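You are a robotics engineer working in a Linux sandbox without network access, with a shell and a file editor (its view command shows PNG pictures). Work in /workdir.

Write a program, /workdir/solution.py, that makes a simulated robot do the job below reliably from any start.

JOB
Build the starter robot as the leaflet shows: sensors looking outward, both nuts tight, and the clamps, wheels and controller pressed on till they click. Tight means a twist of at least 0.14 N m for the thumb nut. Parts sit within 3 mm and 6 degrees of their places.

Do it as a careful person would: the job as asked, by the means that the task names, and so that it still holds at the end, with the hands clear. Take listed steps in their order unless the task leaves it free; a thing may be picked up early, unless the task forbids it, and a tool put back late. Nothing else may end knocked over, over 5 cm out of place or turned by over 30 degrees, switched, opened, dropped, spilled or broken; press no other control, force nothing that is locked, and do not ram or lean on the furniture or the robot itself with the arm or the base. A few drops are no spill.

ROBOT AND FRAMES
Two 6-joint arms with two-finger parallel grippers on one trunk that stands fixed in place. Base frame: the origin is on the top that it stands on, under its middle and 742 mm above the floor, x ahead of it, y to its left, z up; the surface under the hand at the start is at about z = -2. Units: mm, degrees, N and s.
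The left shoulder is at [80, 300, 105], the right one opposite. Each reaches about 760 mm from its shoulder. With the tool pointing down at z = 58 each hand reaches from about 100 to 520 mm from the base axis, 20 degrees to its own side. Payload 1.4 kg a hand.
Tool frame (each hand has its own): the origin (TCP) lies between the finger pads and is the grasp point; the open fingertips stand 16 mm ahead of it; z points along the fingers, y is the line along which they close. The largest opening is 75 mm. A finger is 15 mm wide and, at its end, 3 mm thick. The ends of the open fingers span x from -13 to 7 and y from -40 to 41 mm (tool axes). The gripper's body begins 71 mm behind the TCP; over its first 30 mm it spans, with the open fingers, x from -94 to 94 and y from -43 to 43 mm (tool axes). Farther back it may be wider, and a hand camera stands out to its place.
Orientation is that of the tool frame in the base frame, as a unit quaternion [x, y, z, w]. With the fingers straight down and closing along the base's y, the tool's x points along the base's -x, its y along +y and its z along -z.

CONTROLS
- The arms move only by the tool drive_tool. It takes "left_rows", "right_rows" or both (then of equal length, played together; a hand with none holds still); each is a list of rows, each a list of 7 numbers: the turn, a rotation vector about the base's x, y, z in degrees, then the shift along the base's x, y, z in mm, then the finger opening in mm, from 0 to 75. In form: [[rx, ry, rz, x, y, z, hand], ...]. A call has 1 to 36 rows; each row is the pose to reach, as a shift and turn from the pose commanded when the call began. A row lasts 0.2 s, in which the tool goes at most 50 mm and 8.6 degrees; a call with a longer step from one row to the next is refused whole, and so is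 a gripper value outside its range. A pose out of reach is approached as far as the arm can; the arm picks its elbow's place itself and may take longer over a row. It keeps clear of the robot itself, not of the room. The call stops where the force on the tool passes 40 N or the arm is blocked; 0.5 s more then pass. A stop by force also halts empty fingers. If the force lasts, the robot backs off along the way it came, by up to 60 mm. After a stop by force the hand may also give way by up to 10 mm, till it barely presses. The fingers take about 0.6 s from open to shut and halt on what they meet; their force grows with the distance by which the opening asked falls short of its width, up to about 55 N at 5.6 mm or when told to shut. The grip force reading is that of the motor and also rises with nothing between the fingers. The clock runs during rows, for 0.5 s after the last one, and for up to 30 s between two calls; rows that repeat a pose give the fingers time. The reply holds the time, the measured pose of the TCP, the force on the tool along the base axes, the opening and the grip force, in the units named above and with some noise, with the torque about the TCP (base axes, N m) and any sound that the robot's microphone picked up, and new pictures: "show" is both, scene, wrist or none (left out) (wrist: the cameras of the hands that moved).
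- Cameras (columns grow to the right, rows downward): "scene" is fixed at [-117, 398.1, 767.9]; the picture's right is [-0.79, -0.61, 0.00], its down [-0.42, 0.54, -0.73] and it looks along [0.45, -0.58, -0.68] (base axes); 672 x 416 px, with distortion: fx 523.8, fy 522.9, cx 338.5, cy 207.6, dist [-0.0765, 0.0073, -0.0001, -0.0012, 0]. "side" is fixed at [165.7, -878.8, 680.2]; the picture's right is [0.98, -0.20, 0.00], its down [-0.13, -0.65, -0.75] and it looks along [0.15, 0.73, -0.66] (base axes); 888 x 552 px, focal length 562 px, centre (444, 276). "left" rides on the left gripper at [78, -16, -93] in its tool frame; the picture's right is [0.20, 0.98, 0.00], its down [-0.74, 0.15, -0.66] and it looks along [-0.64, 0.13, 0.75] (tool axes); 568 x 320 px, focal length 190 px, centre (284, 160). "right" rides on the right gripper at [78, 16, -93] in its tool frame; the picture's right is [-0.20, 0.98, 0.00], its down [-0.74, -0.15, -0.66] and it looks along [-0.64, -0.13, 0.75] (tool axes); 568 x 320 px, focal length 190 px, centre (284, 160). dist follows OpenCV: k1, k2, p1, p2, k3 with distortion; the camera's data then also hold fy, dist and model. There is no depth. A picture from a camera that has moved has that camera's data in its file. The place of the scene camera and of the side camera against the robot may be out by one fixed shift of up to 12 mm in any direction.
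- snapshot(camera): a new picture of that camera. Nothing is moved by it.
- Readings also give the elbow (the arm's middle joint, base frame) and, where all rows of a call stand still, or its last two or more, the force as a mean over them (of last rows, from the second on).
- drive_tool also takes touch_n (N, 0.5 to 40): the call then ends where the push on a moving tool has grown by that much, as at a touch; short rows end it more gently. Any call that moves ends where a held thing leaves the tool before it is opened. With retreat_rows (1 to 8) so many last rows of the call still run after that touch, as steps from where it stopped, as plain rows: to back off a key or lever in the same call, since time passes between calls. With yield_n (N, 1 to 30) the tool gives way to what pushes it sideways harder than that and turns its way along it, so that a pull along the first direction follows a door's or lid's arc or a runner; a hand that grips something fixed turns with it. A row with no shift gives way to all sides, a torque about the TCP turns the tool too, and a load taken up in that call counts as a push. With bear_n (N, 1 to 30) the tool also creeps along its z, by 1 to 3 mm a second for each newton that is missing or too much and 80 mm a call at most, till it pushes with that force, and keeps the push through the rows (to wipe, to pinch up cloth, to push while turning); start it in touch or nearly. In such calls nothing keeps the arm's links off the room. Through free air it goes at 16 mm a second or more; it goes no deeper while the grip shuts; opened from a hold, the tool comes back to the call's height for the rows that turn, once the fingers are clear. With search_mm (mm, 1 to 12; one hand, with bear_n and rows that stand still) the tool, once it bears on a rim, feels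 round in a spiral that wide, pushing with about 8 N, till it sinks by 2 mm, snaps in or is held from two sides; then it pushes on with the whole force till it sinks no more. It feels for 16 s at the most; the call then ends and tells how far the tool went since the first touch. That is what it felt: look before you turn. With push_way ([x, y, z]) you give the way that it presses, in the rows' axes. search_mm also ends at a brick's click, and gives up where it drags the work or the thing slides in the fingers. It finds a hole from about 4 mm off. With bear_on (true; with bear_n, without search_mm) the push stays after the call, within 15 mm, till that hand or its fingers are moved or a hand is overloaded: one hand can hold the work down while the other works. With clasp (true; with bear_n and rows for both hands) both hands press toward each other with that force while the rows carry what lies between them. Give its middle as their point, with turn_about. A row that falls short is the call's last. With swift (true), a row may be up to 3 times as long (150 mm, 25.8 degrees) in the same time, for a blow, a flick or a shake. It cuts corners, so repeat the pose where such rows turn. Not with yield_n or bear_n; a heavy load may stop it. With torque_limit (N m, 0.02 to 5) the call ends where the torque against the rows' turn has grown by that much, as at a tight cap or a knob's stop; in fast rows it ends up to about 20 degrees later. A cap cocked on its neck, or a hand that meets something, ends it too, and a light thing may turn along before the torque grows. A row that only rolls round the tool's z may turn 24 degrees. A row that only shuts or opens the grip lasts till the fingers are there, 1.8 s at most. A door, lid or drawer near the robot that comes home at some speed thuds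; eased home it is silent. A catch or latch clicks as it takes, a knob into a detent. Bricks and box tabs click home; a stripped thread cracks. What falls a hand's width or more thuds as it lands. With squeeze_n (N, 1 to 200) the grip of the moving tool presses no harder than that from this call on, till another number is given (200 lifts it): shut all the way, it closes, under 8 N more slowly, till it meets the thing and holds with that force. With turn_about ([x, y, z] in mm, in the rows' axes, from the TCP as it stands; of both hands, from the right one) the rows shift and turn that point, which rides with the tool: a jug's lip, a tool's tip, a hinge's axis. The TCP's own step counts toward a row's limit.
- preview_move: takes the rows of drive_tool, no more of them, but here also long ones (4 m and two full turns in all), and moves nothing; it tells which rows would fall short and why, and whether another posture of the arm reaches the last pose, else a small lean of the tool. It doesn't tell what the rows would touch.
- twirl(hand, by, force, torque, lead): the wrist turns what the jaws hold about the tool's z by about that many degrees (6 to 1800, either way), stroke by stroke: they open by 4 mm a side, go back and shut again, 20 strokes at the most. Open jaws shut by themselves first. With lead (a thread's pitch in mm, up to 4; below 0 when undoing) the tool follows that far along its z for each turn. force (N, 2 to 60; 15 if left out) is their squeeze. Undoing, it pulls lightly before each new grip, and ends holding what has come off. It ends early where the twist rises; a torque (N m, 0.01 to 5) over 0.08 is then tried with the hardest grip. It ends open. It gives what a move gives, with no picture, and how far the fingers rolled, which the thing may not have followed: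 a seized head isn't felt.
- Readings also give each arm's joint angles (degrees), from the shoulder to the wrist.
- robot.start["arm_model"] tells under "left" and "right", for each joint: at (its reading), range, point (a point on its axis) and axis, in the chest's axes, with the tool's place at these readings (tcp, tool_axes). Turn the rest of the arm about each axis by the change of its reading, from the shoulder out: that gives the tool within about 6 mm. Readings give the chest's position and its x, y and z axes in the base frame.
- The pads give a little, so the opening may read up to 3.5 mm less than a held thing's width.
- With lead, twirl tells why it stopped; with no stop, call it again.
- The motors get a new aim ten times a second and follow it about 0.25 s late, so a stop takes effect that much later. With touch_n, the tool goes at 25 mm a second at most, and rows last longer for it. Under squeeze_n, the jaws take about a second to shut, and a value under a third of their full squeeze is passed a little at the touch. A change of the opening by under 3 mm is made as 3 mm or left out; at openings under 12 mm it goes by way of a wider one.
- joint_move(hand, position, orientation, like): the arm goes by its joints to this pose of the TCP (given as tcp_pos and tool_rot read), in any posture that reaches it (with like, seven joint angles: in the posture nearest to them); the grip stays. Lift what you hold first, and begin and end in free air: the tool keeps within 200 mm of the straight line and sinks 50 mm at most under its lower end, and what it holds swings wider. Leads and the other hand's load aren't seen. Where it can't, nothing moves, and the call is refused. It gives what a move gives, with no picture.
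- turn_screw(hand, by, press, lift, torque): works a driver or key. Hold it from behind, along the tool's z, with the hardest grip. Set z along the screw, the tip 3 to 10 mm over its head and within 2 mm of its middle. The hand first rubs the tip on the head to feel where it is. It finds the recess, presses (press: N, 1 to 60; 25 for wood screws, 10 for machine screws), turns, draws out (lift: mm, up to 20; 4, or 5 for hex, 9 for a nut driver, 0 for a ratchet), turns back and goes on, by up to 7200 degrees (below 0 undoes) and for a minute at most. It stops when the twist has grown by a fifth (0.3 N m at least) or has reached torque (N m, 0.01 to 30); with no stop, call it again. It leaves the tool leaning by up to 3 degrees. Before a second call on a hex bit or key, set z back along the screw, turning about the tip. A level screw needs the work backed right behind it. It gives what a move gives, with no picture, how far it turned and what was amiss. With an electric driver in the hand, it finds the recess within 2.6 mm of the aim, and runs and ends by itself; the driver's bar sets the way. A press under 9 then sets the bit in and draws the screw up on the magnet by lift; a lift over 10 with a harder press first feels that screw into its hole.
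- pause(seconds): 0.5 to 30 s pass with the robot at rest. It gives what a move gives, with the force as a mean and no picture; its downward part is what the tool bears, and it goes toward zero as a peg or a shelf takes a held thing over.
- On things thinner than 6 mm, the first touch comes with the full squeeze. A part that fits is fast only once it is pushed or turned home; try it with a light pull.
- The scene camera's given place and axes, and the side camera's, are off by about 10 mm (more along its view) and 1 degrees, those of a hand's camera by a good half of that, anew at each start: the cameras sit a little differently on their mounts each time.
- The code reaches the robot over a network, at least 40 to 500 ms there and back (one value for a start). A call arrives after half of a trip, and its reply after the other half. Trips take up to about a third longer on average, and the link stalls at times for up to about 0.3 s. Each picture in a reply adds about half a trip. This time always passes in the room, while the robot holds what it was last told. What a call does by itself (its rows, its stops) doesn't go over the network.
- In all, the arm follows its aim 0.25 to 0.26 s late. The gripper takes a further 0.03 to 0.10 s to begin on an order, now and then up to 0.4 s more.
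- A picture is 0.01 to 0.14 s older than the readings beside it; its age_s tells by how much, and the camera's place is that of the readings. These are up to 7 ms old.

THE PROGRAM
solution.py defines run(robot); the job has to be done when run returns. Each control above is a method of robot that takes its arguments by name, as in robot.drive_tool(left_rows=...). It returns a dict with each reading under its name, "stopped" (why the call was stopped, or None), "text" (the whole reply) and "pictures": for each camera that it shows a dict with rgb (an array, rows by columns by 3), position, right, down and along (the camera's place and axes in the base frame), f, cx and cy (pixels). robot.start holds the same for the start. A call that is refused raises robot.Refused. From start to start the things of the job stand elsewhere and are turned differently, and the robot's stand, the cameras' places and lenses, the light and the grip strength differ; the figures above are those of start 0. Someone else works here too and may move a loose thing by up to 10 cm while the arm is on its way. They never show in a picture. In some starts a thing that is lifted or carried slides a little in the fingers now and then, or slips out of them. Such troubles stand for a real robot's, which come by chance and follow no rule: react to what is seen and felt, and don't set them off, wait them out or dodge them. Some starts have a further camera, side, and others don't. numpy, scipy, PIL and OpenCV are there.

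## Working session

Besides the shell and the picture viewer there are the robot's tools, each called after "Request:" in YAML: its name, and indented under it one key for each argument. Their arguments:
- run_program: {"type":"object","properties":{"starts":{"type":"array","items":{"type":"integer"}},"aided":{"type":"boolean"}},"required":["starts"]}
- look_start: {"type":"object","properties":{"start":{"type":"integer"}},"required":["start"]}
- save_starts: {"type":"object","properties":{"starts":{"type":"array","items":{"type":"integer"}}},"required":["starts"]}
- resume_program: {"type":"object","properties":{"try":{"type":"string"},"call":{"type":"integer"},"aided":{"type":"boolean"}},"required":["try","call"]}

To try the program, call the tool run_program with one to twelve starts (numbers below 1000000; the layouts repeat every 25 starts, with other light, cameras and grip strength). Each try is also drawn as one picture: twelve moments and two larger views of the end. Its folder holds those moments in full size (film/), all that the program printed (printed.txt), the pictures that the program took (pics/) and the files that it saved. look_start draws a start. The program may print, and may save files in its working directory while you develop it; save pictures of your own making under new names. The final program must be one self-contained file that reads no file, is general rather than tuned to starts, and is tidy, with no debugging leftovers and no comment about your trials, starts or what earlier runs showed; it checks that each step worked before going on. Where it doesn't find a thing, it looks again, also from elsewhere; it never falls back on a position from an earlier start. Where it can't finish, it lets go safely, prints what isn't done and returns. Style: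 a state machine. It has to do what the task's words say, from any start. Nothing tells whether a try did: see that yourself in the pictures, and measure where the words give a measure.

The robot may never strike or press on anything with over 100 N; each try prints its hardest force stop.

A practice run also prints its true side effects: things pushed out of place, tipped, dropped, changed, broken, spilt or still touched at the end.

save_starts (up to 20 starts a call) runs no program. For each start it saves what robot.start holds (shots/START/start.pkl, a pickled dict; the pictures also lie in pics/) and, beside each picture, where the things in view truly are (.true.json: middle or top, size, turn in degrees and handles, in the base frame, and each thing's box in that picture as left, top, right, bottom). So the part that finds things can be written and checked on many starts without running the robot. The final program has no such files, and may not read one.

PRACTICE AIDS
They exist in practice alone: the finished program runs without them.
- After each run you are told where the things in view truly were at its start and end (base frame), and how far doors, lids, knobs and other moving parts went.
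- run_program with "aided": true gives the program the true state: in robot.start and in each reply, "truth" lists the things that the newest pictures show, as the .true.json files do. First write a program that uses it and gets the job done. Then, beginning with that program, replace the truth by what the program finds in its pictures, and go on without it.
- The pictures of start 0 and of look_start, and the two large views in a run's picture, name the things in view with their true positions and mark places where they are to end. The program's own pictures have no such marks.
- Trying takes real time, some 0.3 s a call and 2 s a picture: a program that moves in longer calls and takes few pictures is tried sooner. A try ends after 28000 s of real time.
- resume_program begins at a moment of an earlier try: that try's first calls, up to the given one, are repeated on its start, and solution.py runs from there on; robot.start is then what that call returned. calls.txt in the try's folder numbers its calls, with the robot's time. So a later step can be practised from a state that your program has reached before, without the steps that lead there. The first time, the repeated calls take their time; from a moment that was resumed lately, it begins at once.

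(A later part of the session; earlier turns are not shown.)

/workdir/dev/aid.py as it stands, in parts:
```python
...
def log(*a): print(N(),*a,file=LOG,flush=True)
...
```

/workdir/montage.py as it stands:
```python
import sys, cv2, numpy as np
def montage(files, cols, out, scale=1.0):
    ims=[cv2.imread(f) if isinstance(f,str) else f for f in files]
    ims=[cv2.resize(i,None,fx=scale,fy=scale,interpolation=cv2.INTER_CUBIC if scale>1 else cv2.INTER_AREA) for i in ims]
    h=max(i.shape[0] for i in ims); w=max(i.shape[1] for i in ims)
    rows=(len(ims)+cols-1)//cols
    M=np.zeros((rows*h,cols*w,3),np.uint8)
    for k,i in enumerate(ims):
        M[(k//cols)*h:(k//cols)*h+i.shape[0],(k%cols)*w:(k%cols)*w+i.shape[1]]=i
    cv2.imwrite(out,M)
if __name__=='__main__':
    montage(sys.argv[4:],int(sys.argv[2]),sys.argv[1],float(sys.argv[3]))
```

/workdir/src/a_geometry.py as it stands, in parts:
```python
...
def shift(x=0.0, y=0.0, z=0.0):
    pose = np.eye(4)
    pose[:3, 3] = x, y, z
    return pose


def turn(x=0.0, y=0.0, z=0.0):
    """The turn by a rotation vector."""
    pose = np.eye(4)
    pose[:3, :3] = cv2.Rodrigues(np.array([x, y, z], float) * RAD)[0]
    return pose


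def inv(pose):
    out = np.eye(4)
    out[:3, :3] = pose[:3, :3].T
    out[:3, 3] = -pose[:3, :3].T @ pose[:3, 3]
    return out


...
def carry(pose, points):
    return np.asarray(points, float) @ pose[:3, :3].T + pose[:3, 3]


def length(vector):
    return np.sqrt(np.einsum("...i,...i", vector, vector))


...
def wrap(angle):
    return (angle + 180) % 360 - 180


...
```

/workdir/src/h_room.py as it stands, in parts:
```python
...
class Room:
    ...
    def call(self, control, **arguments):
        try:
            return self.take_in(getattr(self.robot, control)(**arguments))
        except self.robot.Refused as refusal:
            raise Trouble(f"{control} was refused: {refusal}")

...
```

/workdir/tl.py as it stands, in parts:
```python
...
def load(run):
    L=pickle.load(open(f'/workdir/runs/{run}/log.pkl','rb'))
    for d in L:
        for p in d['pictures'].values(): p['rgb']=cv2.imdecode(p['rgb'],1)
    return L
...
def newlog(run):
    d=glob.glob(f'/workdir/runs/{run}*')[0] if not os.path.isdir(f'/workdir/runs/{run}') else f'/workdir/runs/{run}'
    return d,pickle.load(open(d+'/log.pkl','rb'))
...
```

```bash
cd /workdir; cat v.py lg.py tl.py; cat runs/022_start19/dbg.txt | head -40; cat runs/022_start11/dbg.txt | head -40
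```

```text
# v.py RUN [-s scale] [-c cols] [-b x0,y0,x1,y1] [-n (no overlay)] call...
from tl import *
import argparse
ap=argparse.ArgumentParser(); ap.add_argument('run'); ap.add_argument('calls',nargs='+'); ap.add_argument('-s',type=float,default=2.5); ap.add_argument('-c',type=int,default=2); ap.add_argument('-b',default='174,20,394,220'); ap.add_argument('-n',action='store_true')
a=ap.parse_args(); d,L=newlog(a.run); ims=[]; bx=(0,0,568,320) if a.b=='f' else tuple(map(int,a.b.split(',')))
for c in a.calls:
    n=int(c.rstrip('n')); lk=L[n][2].get('notes',{}).get('look')
    for h in L[n][2]['pictures']:
        if h not in HANDS: continue
        sc=[]
        if lk and lk[0]==h and not a.n and not c.endswith('n'): sc=[(KINDS[k].solid,P) for k,P,_ in lk[3] if k in KINDS]+[(fingers(lk[1]),inv(lk[2]))]
        im=draw(getpic(d,L,n,h),sc,bx,a.s); cv2.putText(im,f'{n} '+(' '.join(f'{k[:4]}{v:.2f}' for k,_,v in lk[3] if v is not None) if lk else ''),(3,14),0,.45,(0,0,255),1); ims.append(im)
montage(ims,a.c,'/tmp/m.png')
from tl import *
d,L=newlog(sys.argv[1]); h=sys.argv[4] if len(sys.argv)>4 else None
np.set_printoptions(precision=1)
for n in range(int(sys.argv[2]),min(int(sys.argv[3])+1,len(L))):
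    nm,a,r=L[n]; hh=h or a.get('hand') or ('left' if 'left_rows' in a else 'right')
    if hh+'_tcp_pos' not in r: print(n,nm,r.get('refused','')); continue
    rows=a.get(hh+'_rows',[[0]*7])
    print(n,hh[0],len(rows),np.array(rows[-1][3:]),{k:v for k,v in a.items() if 'rows' not in k and k!='show'} or '','P'*('show' in a),r[hh+'_tcp_pos'],r[hh+'_force'],r[hh+'_finger_gap'],' | '.join(l for l in r['text'].split('\n') if not re.match(r'clock|left_|right_|chest|\w+ joints allow|truth|pictures|stops so',l))[:200])
import sys,glob,pickle,os
for f in sorted(glob.glob('/workdir/src/*.py')): exec(compile(open(f).read(),f,'exec'))
from montage import montage
np.set_printoptions(precision=2,suppress=True,linewidth=200)
def load(run):
    L=pickle.load(open(f'/workdir/runs/{run}/log.pkl','rb'))
    for d in L:
        for p in d['pictures'].values(): p['rgb']=cv2.imdecode(p['rgb'],1)
    return L
def campose(p):
    T=np.eye(4);T[:3,0]=p['right'];T[:3,1]=p['down'];T[:3,2]=p['along'];T[:3,3]=p['position']
    u,_,v=np.linalg.svd(T[:3,:3]);T[:3,:3]=u@v
    return T
def proj(p,X):
    c=carry(inv(campose(p)),X);return c[...,:2]/c[...,2:]*p['f']+[p['cx'],p['cy']]
def crop(im,c,r,s,g=1.0):
    M=np.array([[s,0,(r-c[0])*s],[0,s,(r-c[1])*s]],float)
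    o=cv2.warpAffine(im,M,(int(2*r*s),int(2*r*s)),flags=cv2.INTER_CUBIC)
    return (255*(o[...,::-1]/255.)**g).astype(np.uint8)
def rd(d,h):
    T=shift(*d[h+'_tcp_pos']); T[:3,:3]=Rotation.from_quat(d[h+'_tool_rot']).as_matrix(); return T

def newlog(run):
    d=glob.glob(f'/workdir/runs/{run}*')[0] if not os.path.isdir(f'/workdir/runs/{run}') else f'/workdir/runs/{run}'
    return d,pickle.load(open(d+'/log.pkl','rb'))
def getpic(d,L,n,h):
    fs=sorted(glob.glob(f'{d}/pics/*_{h}.png'),key=lambda f:int(os.path.basename(f).split('_')[0])); ns=[i for i,e in enumerate(L) if h in e[2].get('pictures',{})]
    p=dict(L[n][2]['pictures'][h]); p['rgb']=cv2.imread(fs[ns.index(n)-len(ns)])[...,::-1].copy(); return p
def draw(p,scene,box,s,which=None,g=.8):
    pic=Picture(p); x0,y0,x1,y1=box
    im=(np.clip(pic.rgb*.72,0,1)**g*255).astype(np.uint8)[y0:y1,x0:x1,::-1]
    im=cv2.resize(im,None,fx=s,fy=s,interpolation=cv2.INTER_CUBIC)
    for i in (range(len(scene)) if which is None else which):
        if carry(scene[i][1],scene[i][0].middle)[2]<20: continue
        try: m=Match(pic,scene,i,np.array([0,0,-1.]),2,2.5)
        except Exception: continue
        for q in (m.pixels+.5-(x0,y0))*s-.5: cv2.circle(im,tuple(np.rint(q).astype(int).tolist()),0 if s<3 else 1,[(0,255,0),(255,0,255),(0,0,255),(255,255,0)][i%4],-1)
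    return im
21 plan motor 2 left [177.4  51. ] [285.2  48. ] [0, 0]
21 t 0
30  picked -0.7 [-0.   0.6 -0.1 -1.5  0.  -1.1]
36  above [ 0.   0.4 -0.2 -0.5  0.1 10.8]
37   in [-0.1  0.2 -0.1 -0.1  0.4  7.4] [-0.2  0.4 -1. ]
39   push [-0. -0. -8.] [-1.9  0.7  4.6]
40   pushed [-0.5 -0.1  0.4  0.3  0.   1.7] 0
42   push [ -0.  -0. -13.] [0.  0.2 9.6]
43   pushed [-0.4 -0.2  0.5  0.2  0.  -0.3] 0
45 plan motor 2 right [388.3 -91.6] [337.2  45.6] [-11, -11]
45 t 0
54  picked -0.7 [ 0.2 -1.  -1.3  0.6 -0.2 -2. ]
58  above [-0.  -0.1 -0.2 -0.6  0.  12.2]
59   in [ 0.  -0.1 -0.2 -0.7  0.1  9.4] [0.4 0.8 2.2]
60   in [ 0.2 -0.3 -0.3 -0.5 -0.2  9.4] [-0.1 -0.2  1.6]
61   in [ 0.4 -0.4 -0.3 -0.7 -0.1  9.4] [ 0.2 -0.8  1.5]
62   in [ 0.5 -0.5 -0.2 -0.9 -0.2  9.5] [ 0.  -1.5 -0.2]
63   in [ 0.2 -0.6 -0.4 -0.3 -0.8  9.4] [-2.3 -2.8  1.2]
67  above [-0.2  0.   0.2 -0.2  0.2 12. ]
68   in [-0.1 -0.2 -0.3  0.1 -0.   5. ] [2.1 3.4 0. ]
70   push [-0. -0. -8.] [-1.9 -0.8  5. ]
71   pushed [-0.1  0.3 -0.4  0.8 -0.   1. ] 0
73 plan clamp 45 left [393.1 187.2] [185.   0.] [0, 0]
73 t 1
15 plan motor 2 left [245.9 155.4] [315.5  99.4] [0, 0]
15 t 0
23  picked -0.8 [-0.1  0.8  0.9 -0.9 -0.1 -1.7]
27  above [-0.  -0.2 -0.1  0.3  0.1 10.3]
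28   in [ 0.  -0.4 -0.   0.4  1.1  7.9] [ 0.7 -0.5 -0.5]
30   push [-0. -0. -8.] [-0.5  0.9  3.6]
31   pushed [-0.1  0.2  0.1 -0.3 -0.1  0.7] 0
33 plan motor 2 left [281.3 -56.2] [323.4  50.3] [-11, -11]
33 t 0
```

```bash
cd /workdir; cat src/ia_spotting.py
```

```text
# ------------------------------------------------------------------ spotting parts in a picture

GRID, FARTHEST = 1.5, 340.0


@dataclass(eq=False)
class Find:
    """A part that a picture seems to show: how it rests, its pose in the camera, and how well it fits."""
    kind: Kind
    rest: np.ndarray
    pose: np.ndarray
    fit: float
    support: float = 0.0
    hue: float = 0.0
    shown: float = 0.0
    lead: float = 0.0

    @property
    def score(self):
        return self.support + 0.5 * self.hue + 0.3 * self.fit - 0.08 * (self.rest is not SAME)

    @property
    def middle(self):
        return carry(self.pose, self.kind.solid.middle)


class Overhead:
    """A picture redrawn on a level grid just over the table, in tones against the bare table around."""

    def __init__(self, picture, camera, table, scene, area):
        self.picture, self.camera, self.table, self.scene = picture, camera, table, scene
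        steps = np.arange(-FARTHEST - 60, FARTHEST + 60, GRID)
        self.points = np.dstack(np.meshgrid(steps + camera[0, 3], steps + camera[1, 3], table + 10, indexing="ij"))
        seen = carry(inv(camera), self.points)
        pixels = picture.project(seen)
        self.rays = seen / np.maximum(seen[..., 2:], 1)
        free = picture.holds(pixels) & (length(seen) < FARTHEST + 60) & area(self.points)
        free[free] = render(scene, self.rays[free], camera[2, :3])[0] < 0
        self.free = ndimage.binary_erosion(free, iterations=2)
        tone = tones(np.maximum(picture.sample(pixels), 0))
        bare = (self.free & (length(tone[..., 1:]) < 0.3) & (tone[..., 0] > -1.2)).astype(np.float32)[..., None]
        around = cv2.blur(tone * bare, (71, 71)) / (cv2.blur(bare, (71, 71))[..., None] + 1e-4)
        filled = np.clip(np.where(bare, tone, around) * 100 + 160, 0, 255).astype(np.uint8)
        self.tone = tone - (cv2.medianBlur(filled, 31).astype(np.float32) - 159.5) / 100
        light = self.tone[..., 0]
        detail = cv2.GaussianBlur((light - cv2.GaussianBlur(light, None, 2)) ** 2, None, 1.5)
        hue = length(self.tone[..., 1:])
        self.oddness = (light / np.where(light > 0, 0.12, 0.3)) ** 2 + (hue / 0.09) ** 2 + np.minimum(detail / 0.035 ** 2, 4)
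        self.layers = np.dstack([self.tone, np.minimum(self.oddness, 8), self.free]).reshape(-1, 5).T.astype(np.float32, order="C")

    def gain(self, cells, expected):
        """Up to 1, how much better than the bare table an expected tone explains these cells; light and gloss may alter it."""
        light, red, yellow, oddness, free = self.layers.take(cells[0] * len(self.free) + cells[1], axis=1, mode="clip")
        misfit = (((light - expected[..., 0]) / 0.42) ** 2 +
                  ((red - expected[..., 1]) ** 2 + (yellow - expected[..., 2]) ** 2) / (0.09 + 0.3 * length(expected[..., 1:])) ** 2)
        return np.clip((oddness - 2 - misfit) / 4, -0.5, 1) * free

    def shows(self, point):
        """From 0 to 1, how plainly a part at this point of the camera's frame would be seen."""
        eye, way = self.camera[:3, 3], self.camera[:3, :3] @ point
        x, y = ((eye + way * (self.points[0, 0, 2] - eye[2]) / way[2] - self.points[0, 0])[:2] / GRID).astype(int).clip(8, len(self.free) - 8)
        return self.free[x - 8:x + 8, y - 8:y + 8].all() * np.clip((FARTHEST - length(point)) / 120, 0, 1)

    def seeds(self, kind):
        """The cells round which most has the colours of this kind."""
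        odd, likeness = np.nonzero(self.free & (self.oddness > 2)), np.zeros(self.free.shape, np.float32)
        likeness[odd] = np.max([self.gain(odd, tones(np.array(colour))) for colour in kind.colours], 0).clip(0)
        size = kind.solid.radius / GRID
        likeness = cv2.GaussianBlur(likeness, None, size / 3.5)
        peaks = np.argwhere((likeness == cv2.dilate(likeness, np.ones((int(size) + 4,) * 2))) & (likeness > 0.14))
        return sorted(peaks, key=lambda cell: -likeness[tuple(cell)])[:kind.count + 4]

    def template(self, kind, pose, seed, stride, reach):
        """The cells near a seed that a part at this pose in the camera covers, and its tones there."""
        patch = np.clip(seed[:, None] + stride * np.mgrid[-reach:reach + 1, -reach:reach + 1].reshape(2, -1), 0, len(self.free) - 1)
        owner, _, colour = render([(kind.solid, pose)], self.rays[tuple(patch)], self.camera[2, :3])
        return patch[:, owner == 0], tones(colour[owner == 0]).astype(np.float32)

    def on_table(self, kind, rest, yaw, ray):
        """The pose in the camera of a part that rests on the table with its middle on this ray."""
        level, eye, way = turn(z=yaw) @ rest, self.camera[:3, 3], self.camera[:3, :3] @ ray
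        middle = carry(level, kind.solid.middle)
        return inv(self.camera) @ shift(*(eye + way * (self.table + middle[2] - eye[2]) / way[2] - middle)) @ level

    def match(self, kind, rest, yaw, seed):
        """The best place near a seed for a part that rests and is turned like this."""
        stride = max(round(kind.solid.radius / 16), 1)
        cells, expected = self.template(kind, self.on_table(kind, rest, yaw, self.rays[tuple(seed)]), seed, stride, 18)
        moves = np.clip(seed[:, None] + stride * np.mgrid[-5:6, -5:6].reshape(2, -1), 0, len(self.free) - 1) - seed[:, None]
        gains = self.gain(cells[:, None] + moves[..., None], expected).sum(1)
        ray = self.rays[tuple(seed + moves[:, gains.argmax()])]
        return Find(kind, rest, self.on_table(kind, rest, yaw, ray), gains.max() / (len(expected) + 10))

    def refine(self, find, seed):
        """Fits the edges of a find, and measures how far its hues agree and how much of it is shown."""
        solid = find.kind.solid
        about = restep(shift(*-carry(self.camera, find.middle)) @ self.camera @ find.pose)
        spread = np.array([1.5, 1.5, 7, solid.radius / 9, solid.radius / 9, 3])
        seen = sight(self.picture, [(solid, find.pose), *self.scene], 0, self.camera[2, :3], about * spread ** 2 @ about.T)
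        find.pose, find.support = seen.pose, min(seen.support, 1.35 * seen.weakest) * seen.count / (seen.count + 4)
        cells, expected = self.template(find.kind, find.pose, seed, 1, int(1.5 * solid.radius))
        free = self.free[tuple(cells)]
        one, other = (tone[free, 1:] * np.minimum(1.5 * np.exp(tone[free, :1]), 1) for tone in (expected, self.tone[tuple(cells)]))
        find.hue = 1 - 2 * ((one - other) ** 2).sum() / ((one ** 2).sum() + (other ** 2).sum() + 0.02 * len(one) + 1e-6)
        find.shown = free.sum() / (len(free) + 1)
        return find

    def finds(self, kind, rests):
        """The best find at each seed, with its lead over other ways in which the part might lie there."""
        for seed in self.seeds(kind):
            peaks = []
            for rest in rests:
                ring = [self.match(kind, rest, yaw, seed) for yaw in np.arange(0, kind.period(rest), 15)]
                top = np.argmax([find.fit for find in ring])
                tops = [find for index, find in enumerate(ring) if find.fit >= max(ring[index - 1].fit, ring[index + 1 - len(ring)].fit)]
                if ring[top].fit > 0.12:
                    peaks += {*sorted(tops, key=lambda find: -find.fit)[:3], ring[top - len(ring) // 2]}
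            peaks.sort(key=lambda find: -find.fit)
            if max((self.refine(find, seed).support for find in peaks[:2 * len(rests)]), default=0) > 0.15:
                peaks = peaks[:2 * len(rests)] + [self.refine(find, seed) for find in peaks[2 * len(rests):]]
                best, *others = sorted(peaks, key=lambda find: -find.score)
                rivals = [find.score for find in others if kind.turned(inv(best.pose) @ find.pose) > 25]
                best.lead = min(best.score - max(rivals, default=0), 0.3)
                yield best
```

```bash
cd /workdir; python3 v.py 022_start6 51 67 67n 69 148 148n 209 211 -c 4 -s 2 -b 174,10,394,220 && python3 lg.py 022_start6 50 69 && python3 lg.py 022_start6 205 211
```

```text
50 r 2 [ 0.3 -0.4 -5.7  0. ]  P [335.9, -103.0, 44.8] [0.0, 0.2, 1.0] 15.3 
51 r 2 [-0.1 -0.2 -2.7  0. ]  P [335.5, -103.7, 41.3] [-0.9, -0.4, 0.0] 15.3 
52 r 3 [ 0.3  0.3 -4.2  0. ]   [335.8, -103.4, 36.2] [1.1, -0.1, 0.7] 15.3 
53 r 3 [-0.2  0.  -6.3  0. ]   [336.0, -103.5, 35.7] [0.9, 0.9, 5.2] 15.3 
54 r 2 [-0.5 -3.7 -7.7  0. ]   [335.6, -103.6, 35.2] [0.4, -0.3, 7.2] 15.3 
55 r 2 [ 0.5  3.5 12.1  0. ]  P [336.1, -102.9, 36.1] [2.2, 1.4, 2.1] 15.3 
56 r 3 [-0.3 -0.  -6.2  0. ]   [335.9, -102.9, 35.6] [0.1, 0.4, 5.4] 15.3 
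57 r 2 [ -1.6  -5.8 -13.9   0. ]   [336.3, -103.8, 34.7] [0.0, 0.1, 10.4] 15.3 
58 r 3 [ 2.6  5.6 19.5  0. ]  P [336.4, -103.4, 36.3] [1.5, -0.2, 2.3] 15.3 
59 r 3 [-0.3 -0.  -6.2  0. ]   [336.5, -103.4, 35.6] [1.3, 0.5, 6.7] 15.3 
60 r 3 [ -3.   -8.9 -21.1   0. ]   [336.4, -104.2, 34.0] [-0.7, 0.5, 13.0] 15.3 
61 r 4 [ 3.4  8.6 26.6  0. ]  P [337.0, -104.1, 36.3] [1.3, 0.9, 3.3] 15.3 
62 r 3 [-0.3 -0.  -6.2  0. ]   [336.6, -103.3, 35.4] [0.7, 1.1, 5.6] 15.3 
63 r 4 [ -4.3 -11.4 -28.3   0. ]   [336.8, -104.4, 33.5] [-1.5, 0.9, 16.3] 15.3 
64 r 5 [ 5.  11.3 34.   0. ]  P [336.9, -104.1, 35.7] [-1.8, -1.8, 1.5] 15.3 
65 r 3 [-0.3 -0.  -5.8  0. ]   [337.1, -103.9, 35.4] [0.8, 1.4, 8.3] 15.3 
66 r 5 [ -5.6 -14.9 -35.7   0. ]   [336.6, -104.5, 32.7] [-2.0, 1.5, 20.5] 15.3 
67 r 6 [ 5.7 14.8 40.8  0. ]  P [336.6, -104.1, 35.8] [0.1, -0.2, 2.3] 15.3 
68 r 1 [ 0.  0.  0. 19.]   [336.7, -103.3, 36.0] [0.2, 0.8, 1.0] 19.0 
69 r 6 [-0.5 -1.9 40.  19. ]  P [335.8, -106.1, 68.4] [0.5, 0.3, 0.2] 19.0 
205 r 9 [-37.4 -22.  -30.6   0. ]   [377.2, -105.0, 45.8] [-0.8, -1.4, 16.6] 21.8 
206 r 9 [35.5 21.5 39.7  0. ]  P [377.0, -104.0, 46.4] [-3.1, -3.0, 1.2] 21.8 
207 r 4 [-0.3  0.1 -7.9  0. ]   [377.1, -103.9, 43.1] [1.5, 0.4, 5.0] 21.8 
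208 r 11 [-43.6 -24.5 -43.7   0. ]   [373.6, -104.2, 38.3] [2.3, 1.1, 20.7] 21.8 heard: snap
209 r 10 [40.2 25.2 44.1  0. ]  P [376.9, -103.8, 41.7] [-1.6, -2.3, 0.9] 21.8 
210 r 1 [ 0.  0.  0. 26.]   [376.8, -103.5, 41.9] [-0.6, 0.1, 1.6] 24.5 
211 r 7 [-8.6  0.3 38.9 26. ]  P [364.9, -105.6, 69.6] [1.2, 0.1, -1.8] 24.5 
```

View /tmp/m.png

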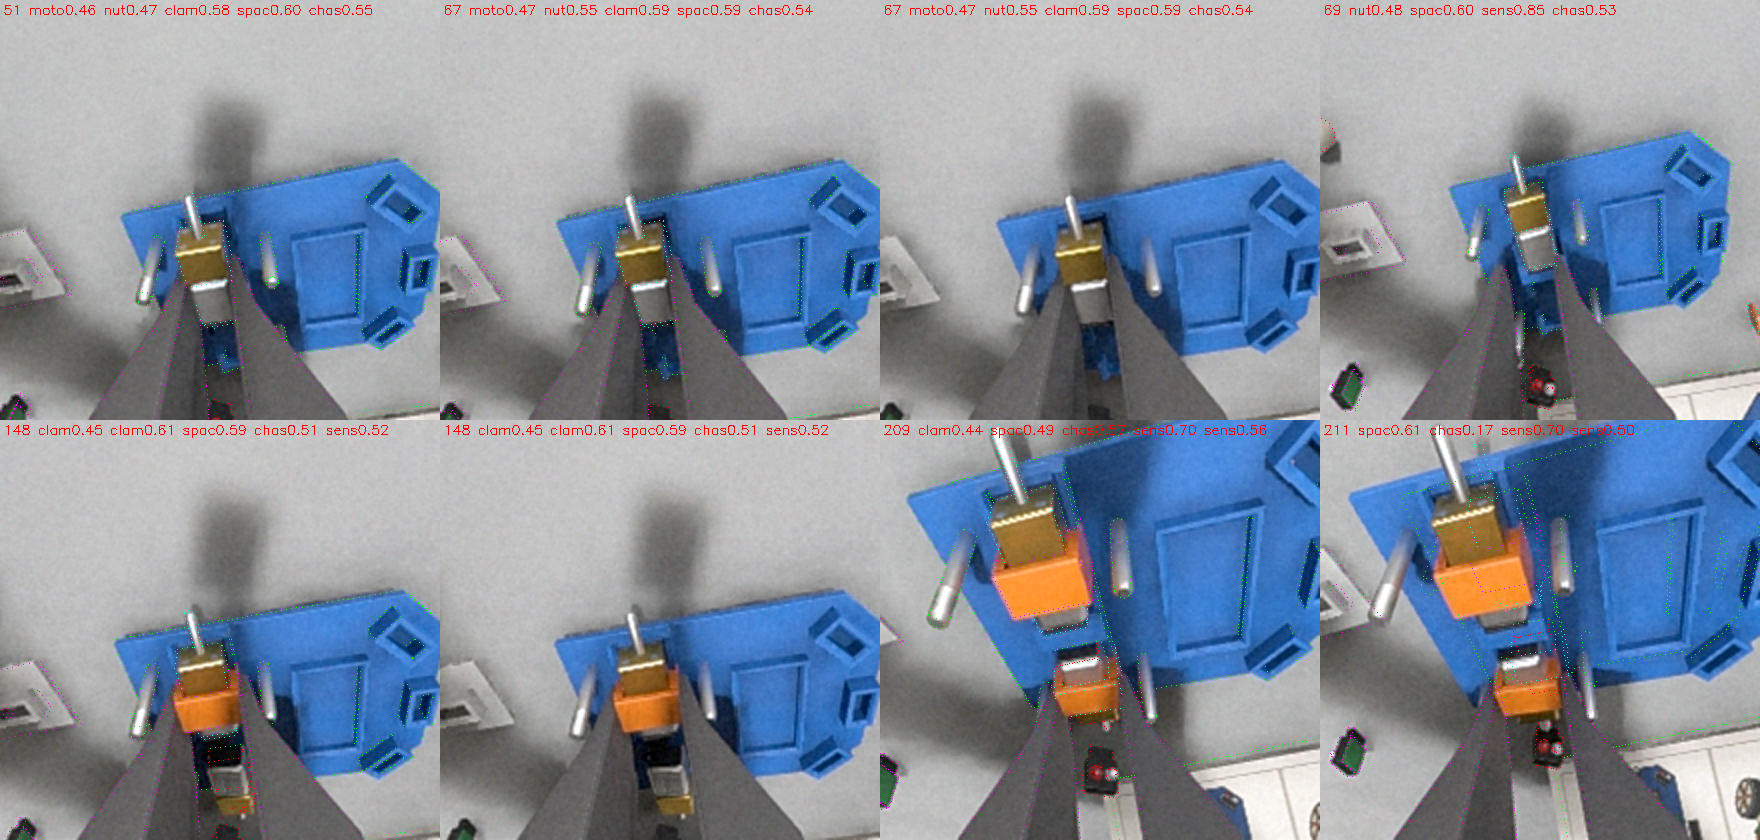

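```bash
cd /workdir; cat > tr.py <<'E'
# tr.py RUN call... : true poses in the chassis frame
from tl import *
d,L=newlog(sys.argv[1]); np.set_printoptions(precision=1)
for n in map(int,sys.argv[2:]):
    T=L[n][2].get('truth',[]); c=[t for t in T if t['name']=='robot chassis']
    if not c: print(n,'no chassis'); continue
    c=c[0]; C=inv(shift(*c['centre'])@turn(z=c['yaw']))
    print(n,c['centre'],c['yaw'],c.get('size'),[(t['name'].split()[-1],carry(C,t['centre']).round(1).tolist(),round(wrap(t['yaw']-c['yaw']))) for t in T if t is not c and length(carry(C,t['centre'])[:2])<70])
E
python3 tr.py 022_start6 51 55 67 69 82 98 100 148 150 209 211; python3 tr.py 022_start19 36 40 43 45 71 73; python3 - <<'E'
import pickle
L=pickle.load(open('/workdir/runs/022_start6/log.pkl','rb'))
for t in L[69][2]['truth'][:4]: print(t)
E
```

```text
51 [356.0, -81.0, 23.0] -176.0 [92.0, 119.0, 49.0] [('motor', [32.1, 28.8, 7.0], 102)]
55 [357.0, -81.0, 23.0] -176.0 [92.0, 119.0, 49.0] [('motor', [32.1, 28.8, 1.0], 179)]
67 [357.0, -81.0, 23.0] -176.0 [92.0, 119.0, 49.0] [('motor', [31.1, 28.9, 1.0], -169)]
69 [356.0, -83.0, 23.0] -175.0 [92.0, 119.0, 49.0] [('motor', [31.5, 27.4, -1.0], 100)]
82 [356.0, -83.0, 23.0] -175.0 [92.0, 119.0, 49.0] [('motor', [-32.5, 29.9, 5.0], 179), ('motor', [31.5, 27.4, -1.0], 100)]
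98 [356.0, -84.0, 23.0] -176.0 [92.0, 119.0, 49.0] [('motor', [-32.2, 27.3, 1.0], 63), ('motor', [31.0, 26.9, -1.0], 100)]
100 [355.0, -85.0, 23.0] -177.0 [92.0, 119.0, 49.0] [('motor', [-31.6, 27.7, 0.0], 112), ('motor', [31.4, 26.4, -1.0], 99)]
148 [354.0, -87.0, 23.0] -177.0 [92.0, 119.0, 49.0] [('motor', [-31.5, 28.7, 0.0], 112), ('motor', [31.5, 27.4, -4.0], 96), ('clamp', [24.5, 27.8, 0.0], -180)]
150 [354.0, -87.0, 23.0] -178.0 [92.0, 119.0, 49.0] [('motor', [-31.1, 27.1, 0.0], 112), ('motor', [32.0, 26.9, -4.0], 102), ('clamp', [25.0, 27.1, -1.0], -180)]
209 [352.0, -86.0, 23.0] -179.0 [92.0, 119.0, 49.0] [('motor', [-31.5, 27.6, -4.0], -5), ('motor', [31.5, 27.5, -4.0], 102), ('clamp', [24.5, 27.6, -1.0], -180), ('clamp', [-23.5, 27.4, -3.0], 178)]
211 [339.0, -87.0, 51.0] -180.0 [92.0, 119.0, 49.0] [('motor', [-32.0, 27.0, -5.0], -119), ('motor', [31.0, 28.0, -3.0], 71), ('clamp', [24.0, 28.0, -1.0], -180), ('clamp', [-25.0, 27.0, -3.0], 179)]
36 [309.0, 26.0, 17.0] 1.0 [92.0, 119.0, 49.0] [('motor', [-31.5, 27.6, 7.0], 32)]
40 [310.0, 26.0, 17.0] 1.0 [92.0, 119.0, 49.0] [('motor', [-31.5, 27.6, -2.0], 118)]
43 [310.0, 27.0, 17.0] 1.0 [92.0, 119.0, 49.0] [('motor', [-31.5, 27.6, -4.0], 116)]
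45 [310.0, 27.0, 17.0] 1.0 [92.0, 119.0, 49.0] [('motor', [-31.5, 27.6, -4.0], 112)]
71 [309.0, 27.0, 17.0] 0.0 [92.0, 119.0, 49.0] [('motor', [-32.0, 27.0, -4.0], 121), ('motor', [31.0, 27.0, -2.0], -149)]
73 [309.0, 25.0, 17.0] 0.0 [92.0, 119.0, 49.0] [('motor', [-32.0, 28.0, -4.0], 128), ('motor', [31.0, 27.0, -2.0], 120)]
{'name': 'robot chassis', 'centre': [356.0, -83.0, 23.0], 'size': [92.0, 119.0, 49.0], 'yaw': -175.0, 'tilt': 0, 'foot_top_z': [-1.0, 48.0]}
{'name': 'square motor', 'centre': [185.0, 126.0, 7.0], 'size': [16.0, 16.0, 51.0], 'yaw': 89.0, 'tilt': 90, 'foot_top_z': [-1.0, 15.0]}
{'name': 'square motor', 'centre': [327.0, -113.0, 22.0], 'size': [16.0, 16.0, 51.0], 'yaw': -75.0, 'tilt': 92, 'foot_top_z': [11.0, 32.0]}
{'name': 'spacer', 'centre': [246.0, 118.0, 11.0], 'size': [12.0, 12.0, 24.0], 'yaw': 92.0, 'tilt': 0, 'foot_top_z': [-1.0, 23.0]}
```

```bash
cd /workdir; python3 lg.py 022_start6 117 124; python3 lg.py 022_start6 182 189; python3 lg.py 022_start6 151 158;  python3 v.py 022_start6 121 124 186 189 155 158 108 115 -c 4 -s 3 -b 214,70,354,200; python3 - <<'E'
import pickle
L=pickle.load(open('/workdir/runs/022_start6/log.pkl','rb'))
print(L[208][2]['text'][:1500].split('truth')[0]); print([k for k in L[208][2]])
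E
```

```text
117 r 21 [ 78.1 315.5 -29.7  37. ]  P [268.4, 15.2, 79.3] [-0.1, -0.1, 0.7] 36.4 
118 r 3 [ -2.6   4.4 -27.1  37. ]  P [266.6, 20.7, 53.3] [-0.3, 0.5, 0.3] 36.4 
119 r 4 [ -1.6  -0.4 -17.2  37. ]  P [265.8, 20.7, 37.0] [0.3, -0.6, 1.0] 36.4 
120 r 2 [-1.  -0.1 -6.9 37. ]   [265.0, 20.1, 29.1] [0.1, -0.3, 0.4] 36.4 
121 r 1 [ 0.  0.  0. 28.]  P [264.4, 19.4, 28.0] [0.4, 0.6, 0.8] 27.5 
122 r 1 [0. 0. 0. 0.] {'squeeze_n': 30}  [264.6, 19.9, 28.4] [1.1, 2.2, 0.4] 22.1 
123 r 3 [ 0.  -0.9 14.9  0. ]   [264.2, 17.4, 39.7] [-0.2, 0.4, -0.1] 22.1 
124 r 3 [ 0.3 -1.9 35.1  0. ]  P [265.4, 16.7, 74.7] [-0.6, 0.7, -1.2] 22.1 
182 r 15 [203.8 357.5 -26.8  37. ]  P [397.3, 58.5, 84.2] [-0.4, -1.2, -1.1] 36.7 
183 r 3 [ -2.4   6.4 -31.7  37. ]  P [392.9, 62.7, 46.4] [1.4, 1.3, 0.4] 36.7 
184 r 3 [ 1.8  7.  -8.5 37. ]  P [395.0, 70.3, 42.8] [0.9, 0.7, 0.0] 36.7 
185 r 3 [ -0.5   0.9 -11.   37. ]   [395.5, 71.3, 34.9] [0.4, 0.8, 0.1] 36.7 
186 r 1 [ 0.  0.  0. 28.]  P [395.3, 71.4, 34.9] [0.7, -0.7, 0.0] 27.9 
187 r 1 [0. 0. 0. 0.] {'squeeze_n': 30}  [395.4, 71.3, 34.9] [0.5, 0.4, 0.4] 21.8 
188 r 3 [-0.2 -1.4 14.7  0. ]   [394.2, 70.8, 47.3] [-2.0, -2.6, -1.6] 21.8 
189 r 3 [ 0.1 -6.3 34.1  0. ]  P [393.1, 65.2, 83.2] [-1.4, -1.8, -0.8] 21.8 
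151 r 6 [ 75.1 130.    1.3  37. ]  P [403.7, 24.3, 72.0] [-1.1, -0.7, -0.6] 37.1 
152 r 3 [ 12.2   1.8 -29.3  37. ]  P [415.5, 25.9, 44.5] [2.6, 2.8, 0.7] 37.1 
153 r 4 [  6.8   0.8 -15.9  37. ]  P [422.6, 25.1, 27.6] [-2.9, -1.7, -1.1] 37.1 
154 r 2 [ 1.6  2.6 -4.7 37. ]   [422.4, 26.3, 26.0] [-0.9, -2.3, 2.6] 37.1 
155 r 1 [ 0.  0.  0. 28.]  P [424.9, 27.9, 25.9] [-2.3, -2.5, 0.7] 27.9 
156 r 1 [0. 0. 0. 0.] {'squeeze_n': 30}  [425.1, 28.9, 26.4] [0.6, 0.8, 3.5] 21.8 
157 r 3 [-1.2 -0.9 14.5  0. ]   [423.2, 27.2, 32.0] [0.8, 0.4, 0.9] 21.8 
158 r 3 [-9.4 -4.  32.8  0. ]  P [414.7, 21.0, 65.1] [0.5, 0.7, -0.6] 21.8 
clock: 608.0
left_tcp_pos: [193.4, 297.3, 108.4]
left_tool_rot: [0.003, 0.995, -0.003, -0.104]
left_force: [0.6, -0.9, 0.3]
left_torque: [-0.02, -0.04, 0.03]
left_finger_gap: 37.1
left_gripper_force: 0.0
left_joint angles: [0.5, -9.7, 0.0, 120.4, 81.2, 89.5, 0.2]
left_elbow: [35.8, 300.1, 365.0]
right_tcp_pos: [373.6, -104.2, 38.3]
right_tool_rot: [0.014, 0.992, -0.003, 0.129]
right_force: [2.3, 1.1, 20.7]
right_torque: [-0.03, 0.06, 0.06]
right_finger_gap: 21.8
right_gripper_force: 28.3
right_joint angles: [32.0, 20.3, 0.0, 99.5, 47.8, 98.2, 32.8]
right_elbow: [155.1, -240.8, 353.0]
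right joints allow a turn about the tool's z of: [80.0, -160.0]
chest position: [-0.1, -0.3, 105.1]
chest axes: [[1.0, 0.0, 0.0003], [0.0, 1.0, -0.0001], [-0.0003, 0.0001, 1.0]]
heard: snap
['stopped', 'text', 'clock', 'left_tcp_pos', 'left_tool_rot', 'left_force', 'left_torque', 'left_finger_gap', 'left_gripper_force', 'left_joint angles', 'left_elbow', 'right_tcp_pos', 'right_tool_rot', 'right_force', 'right_torque', 'right_finger_gap', 'right_gripper_force', 'right_joint angles', 'right_elbow', "right joints allow a turn about the tool's z of", 'chest position', 'chest axes', 'heard', 'truth', 'pictures']
```

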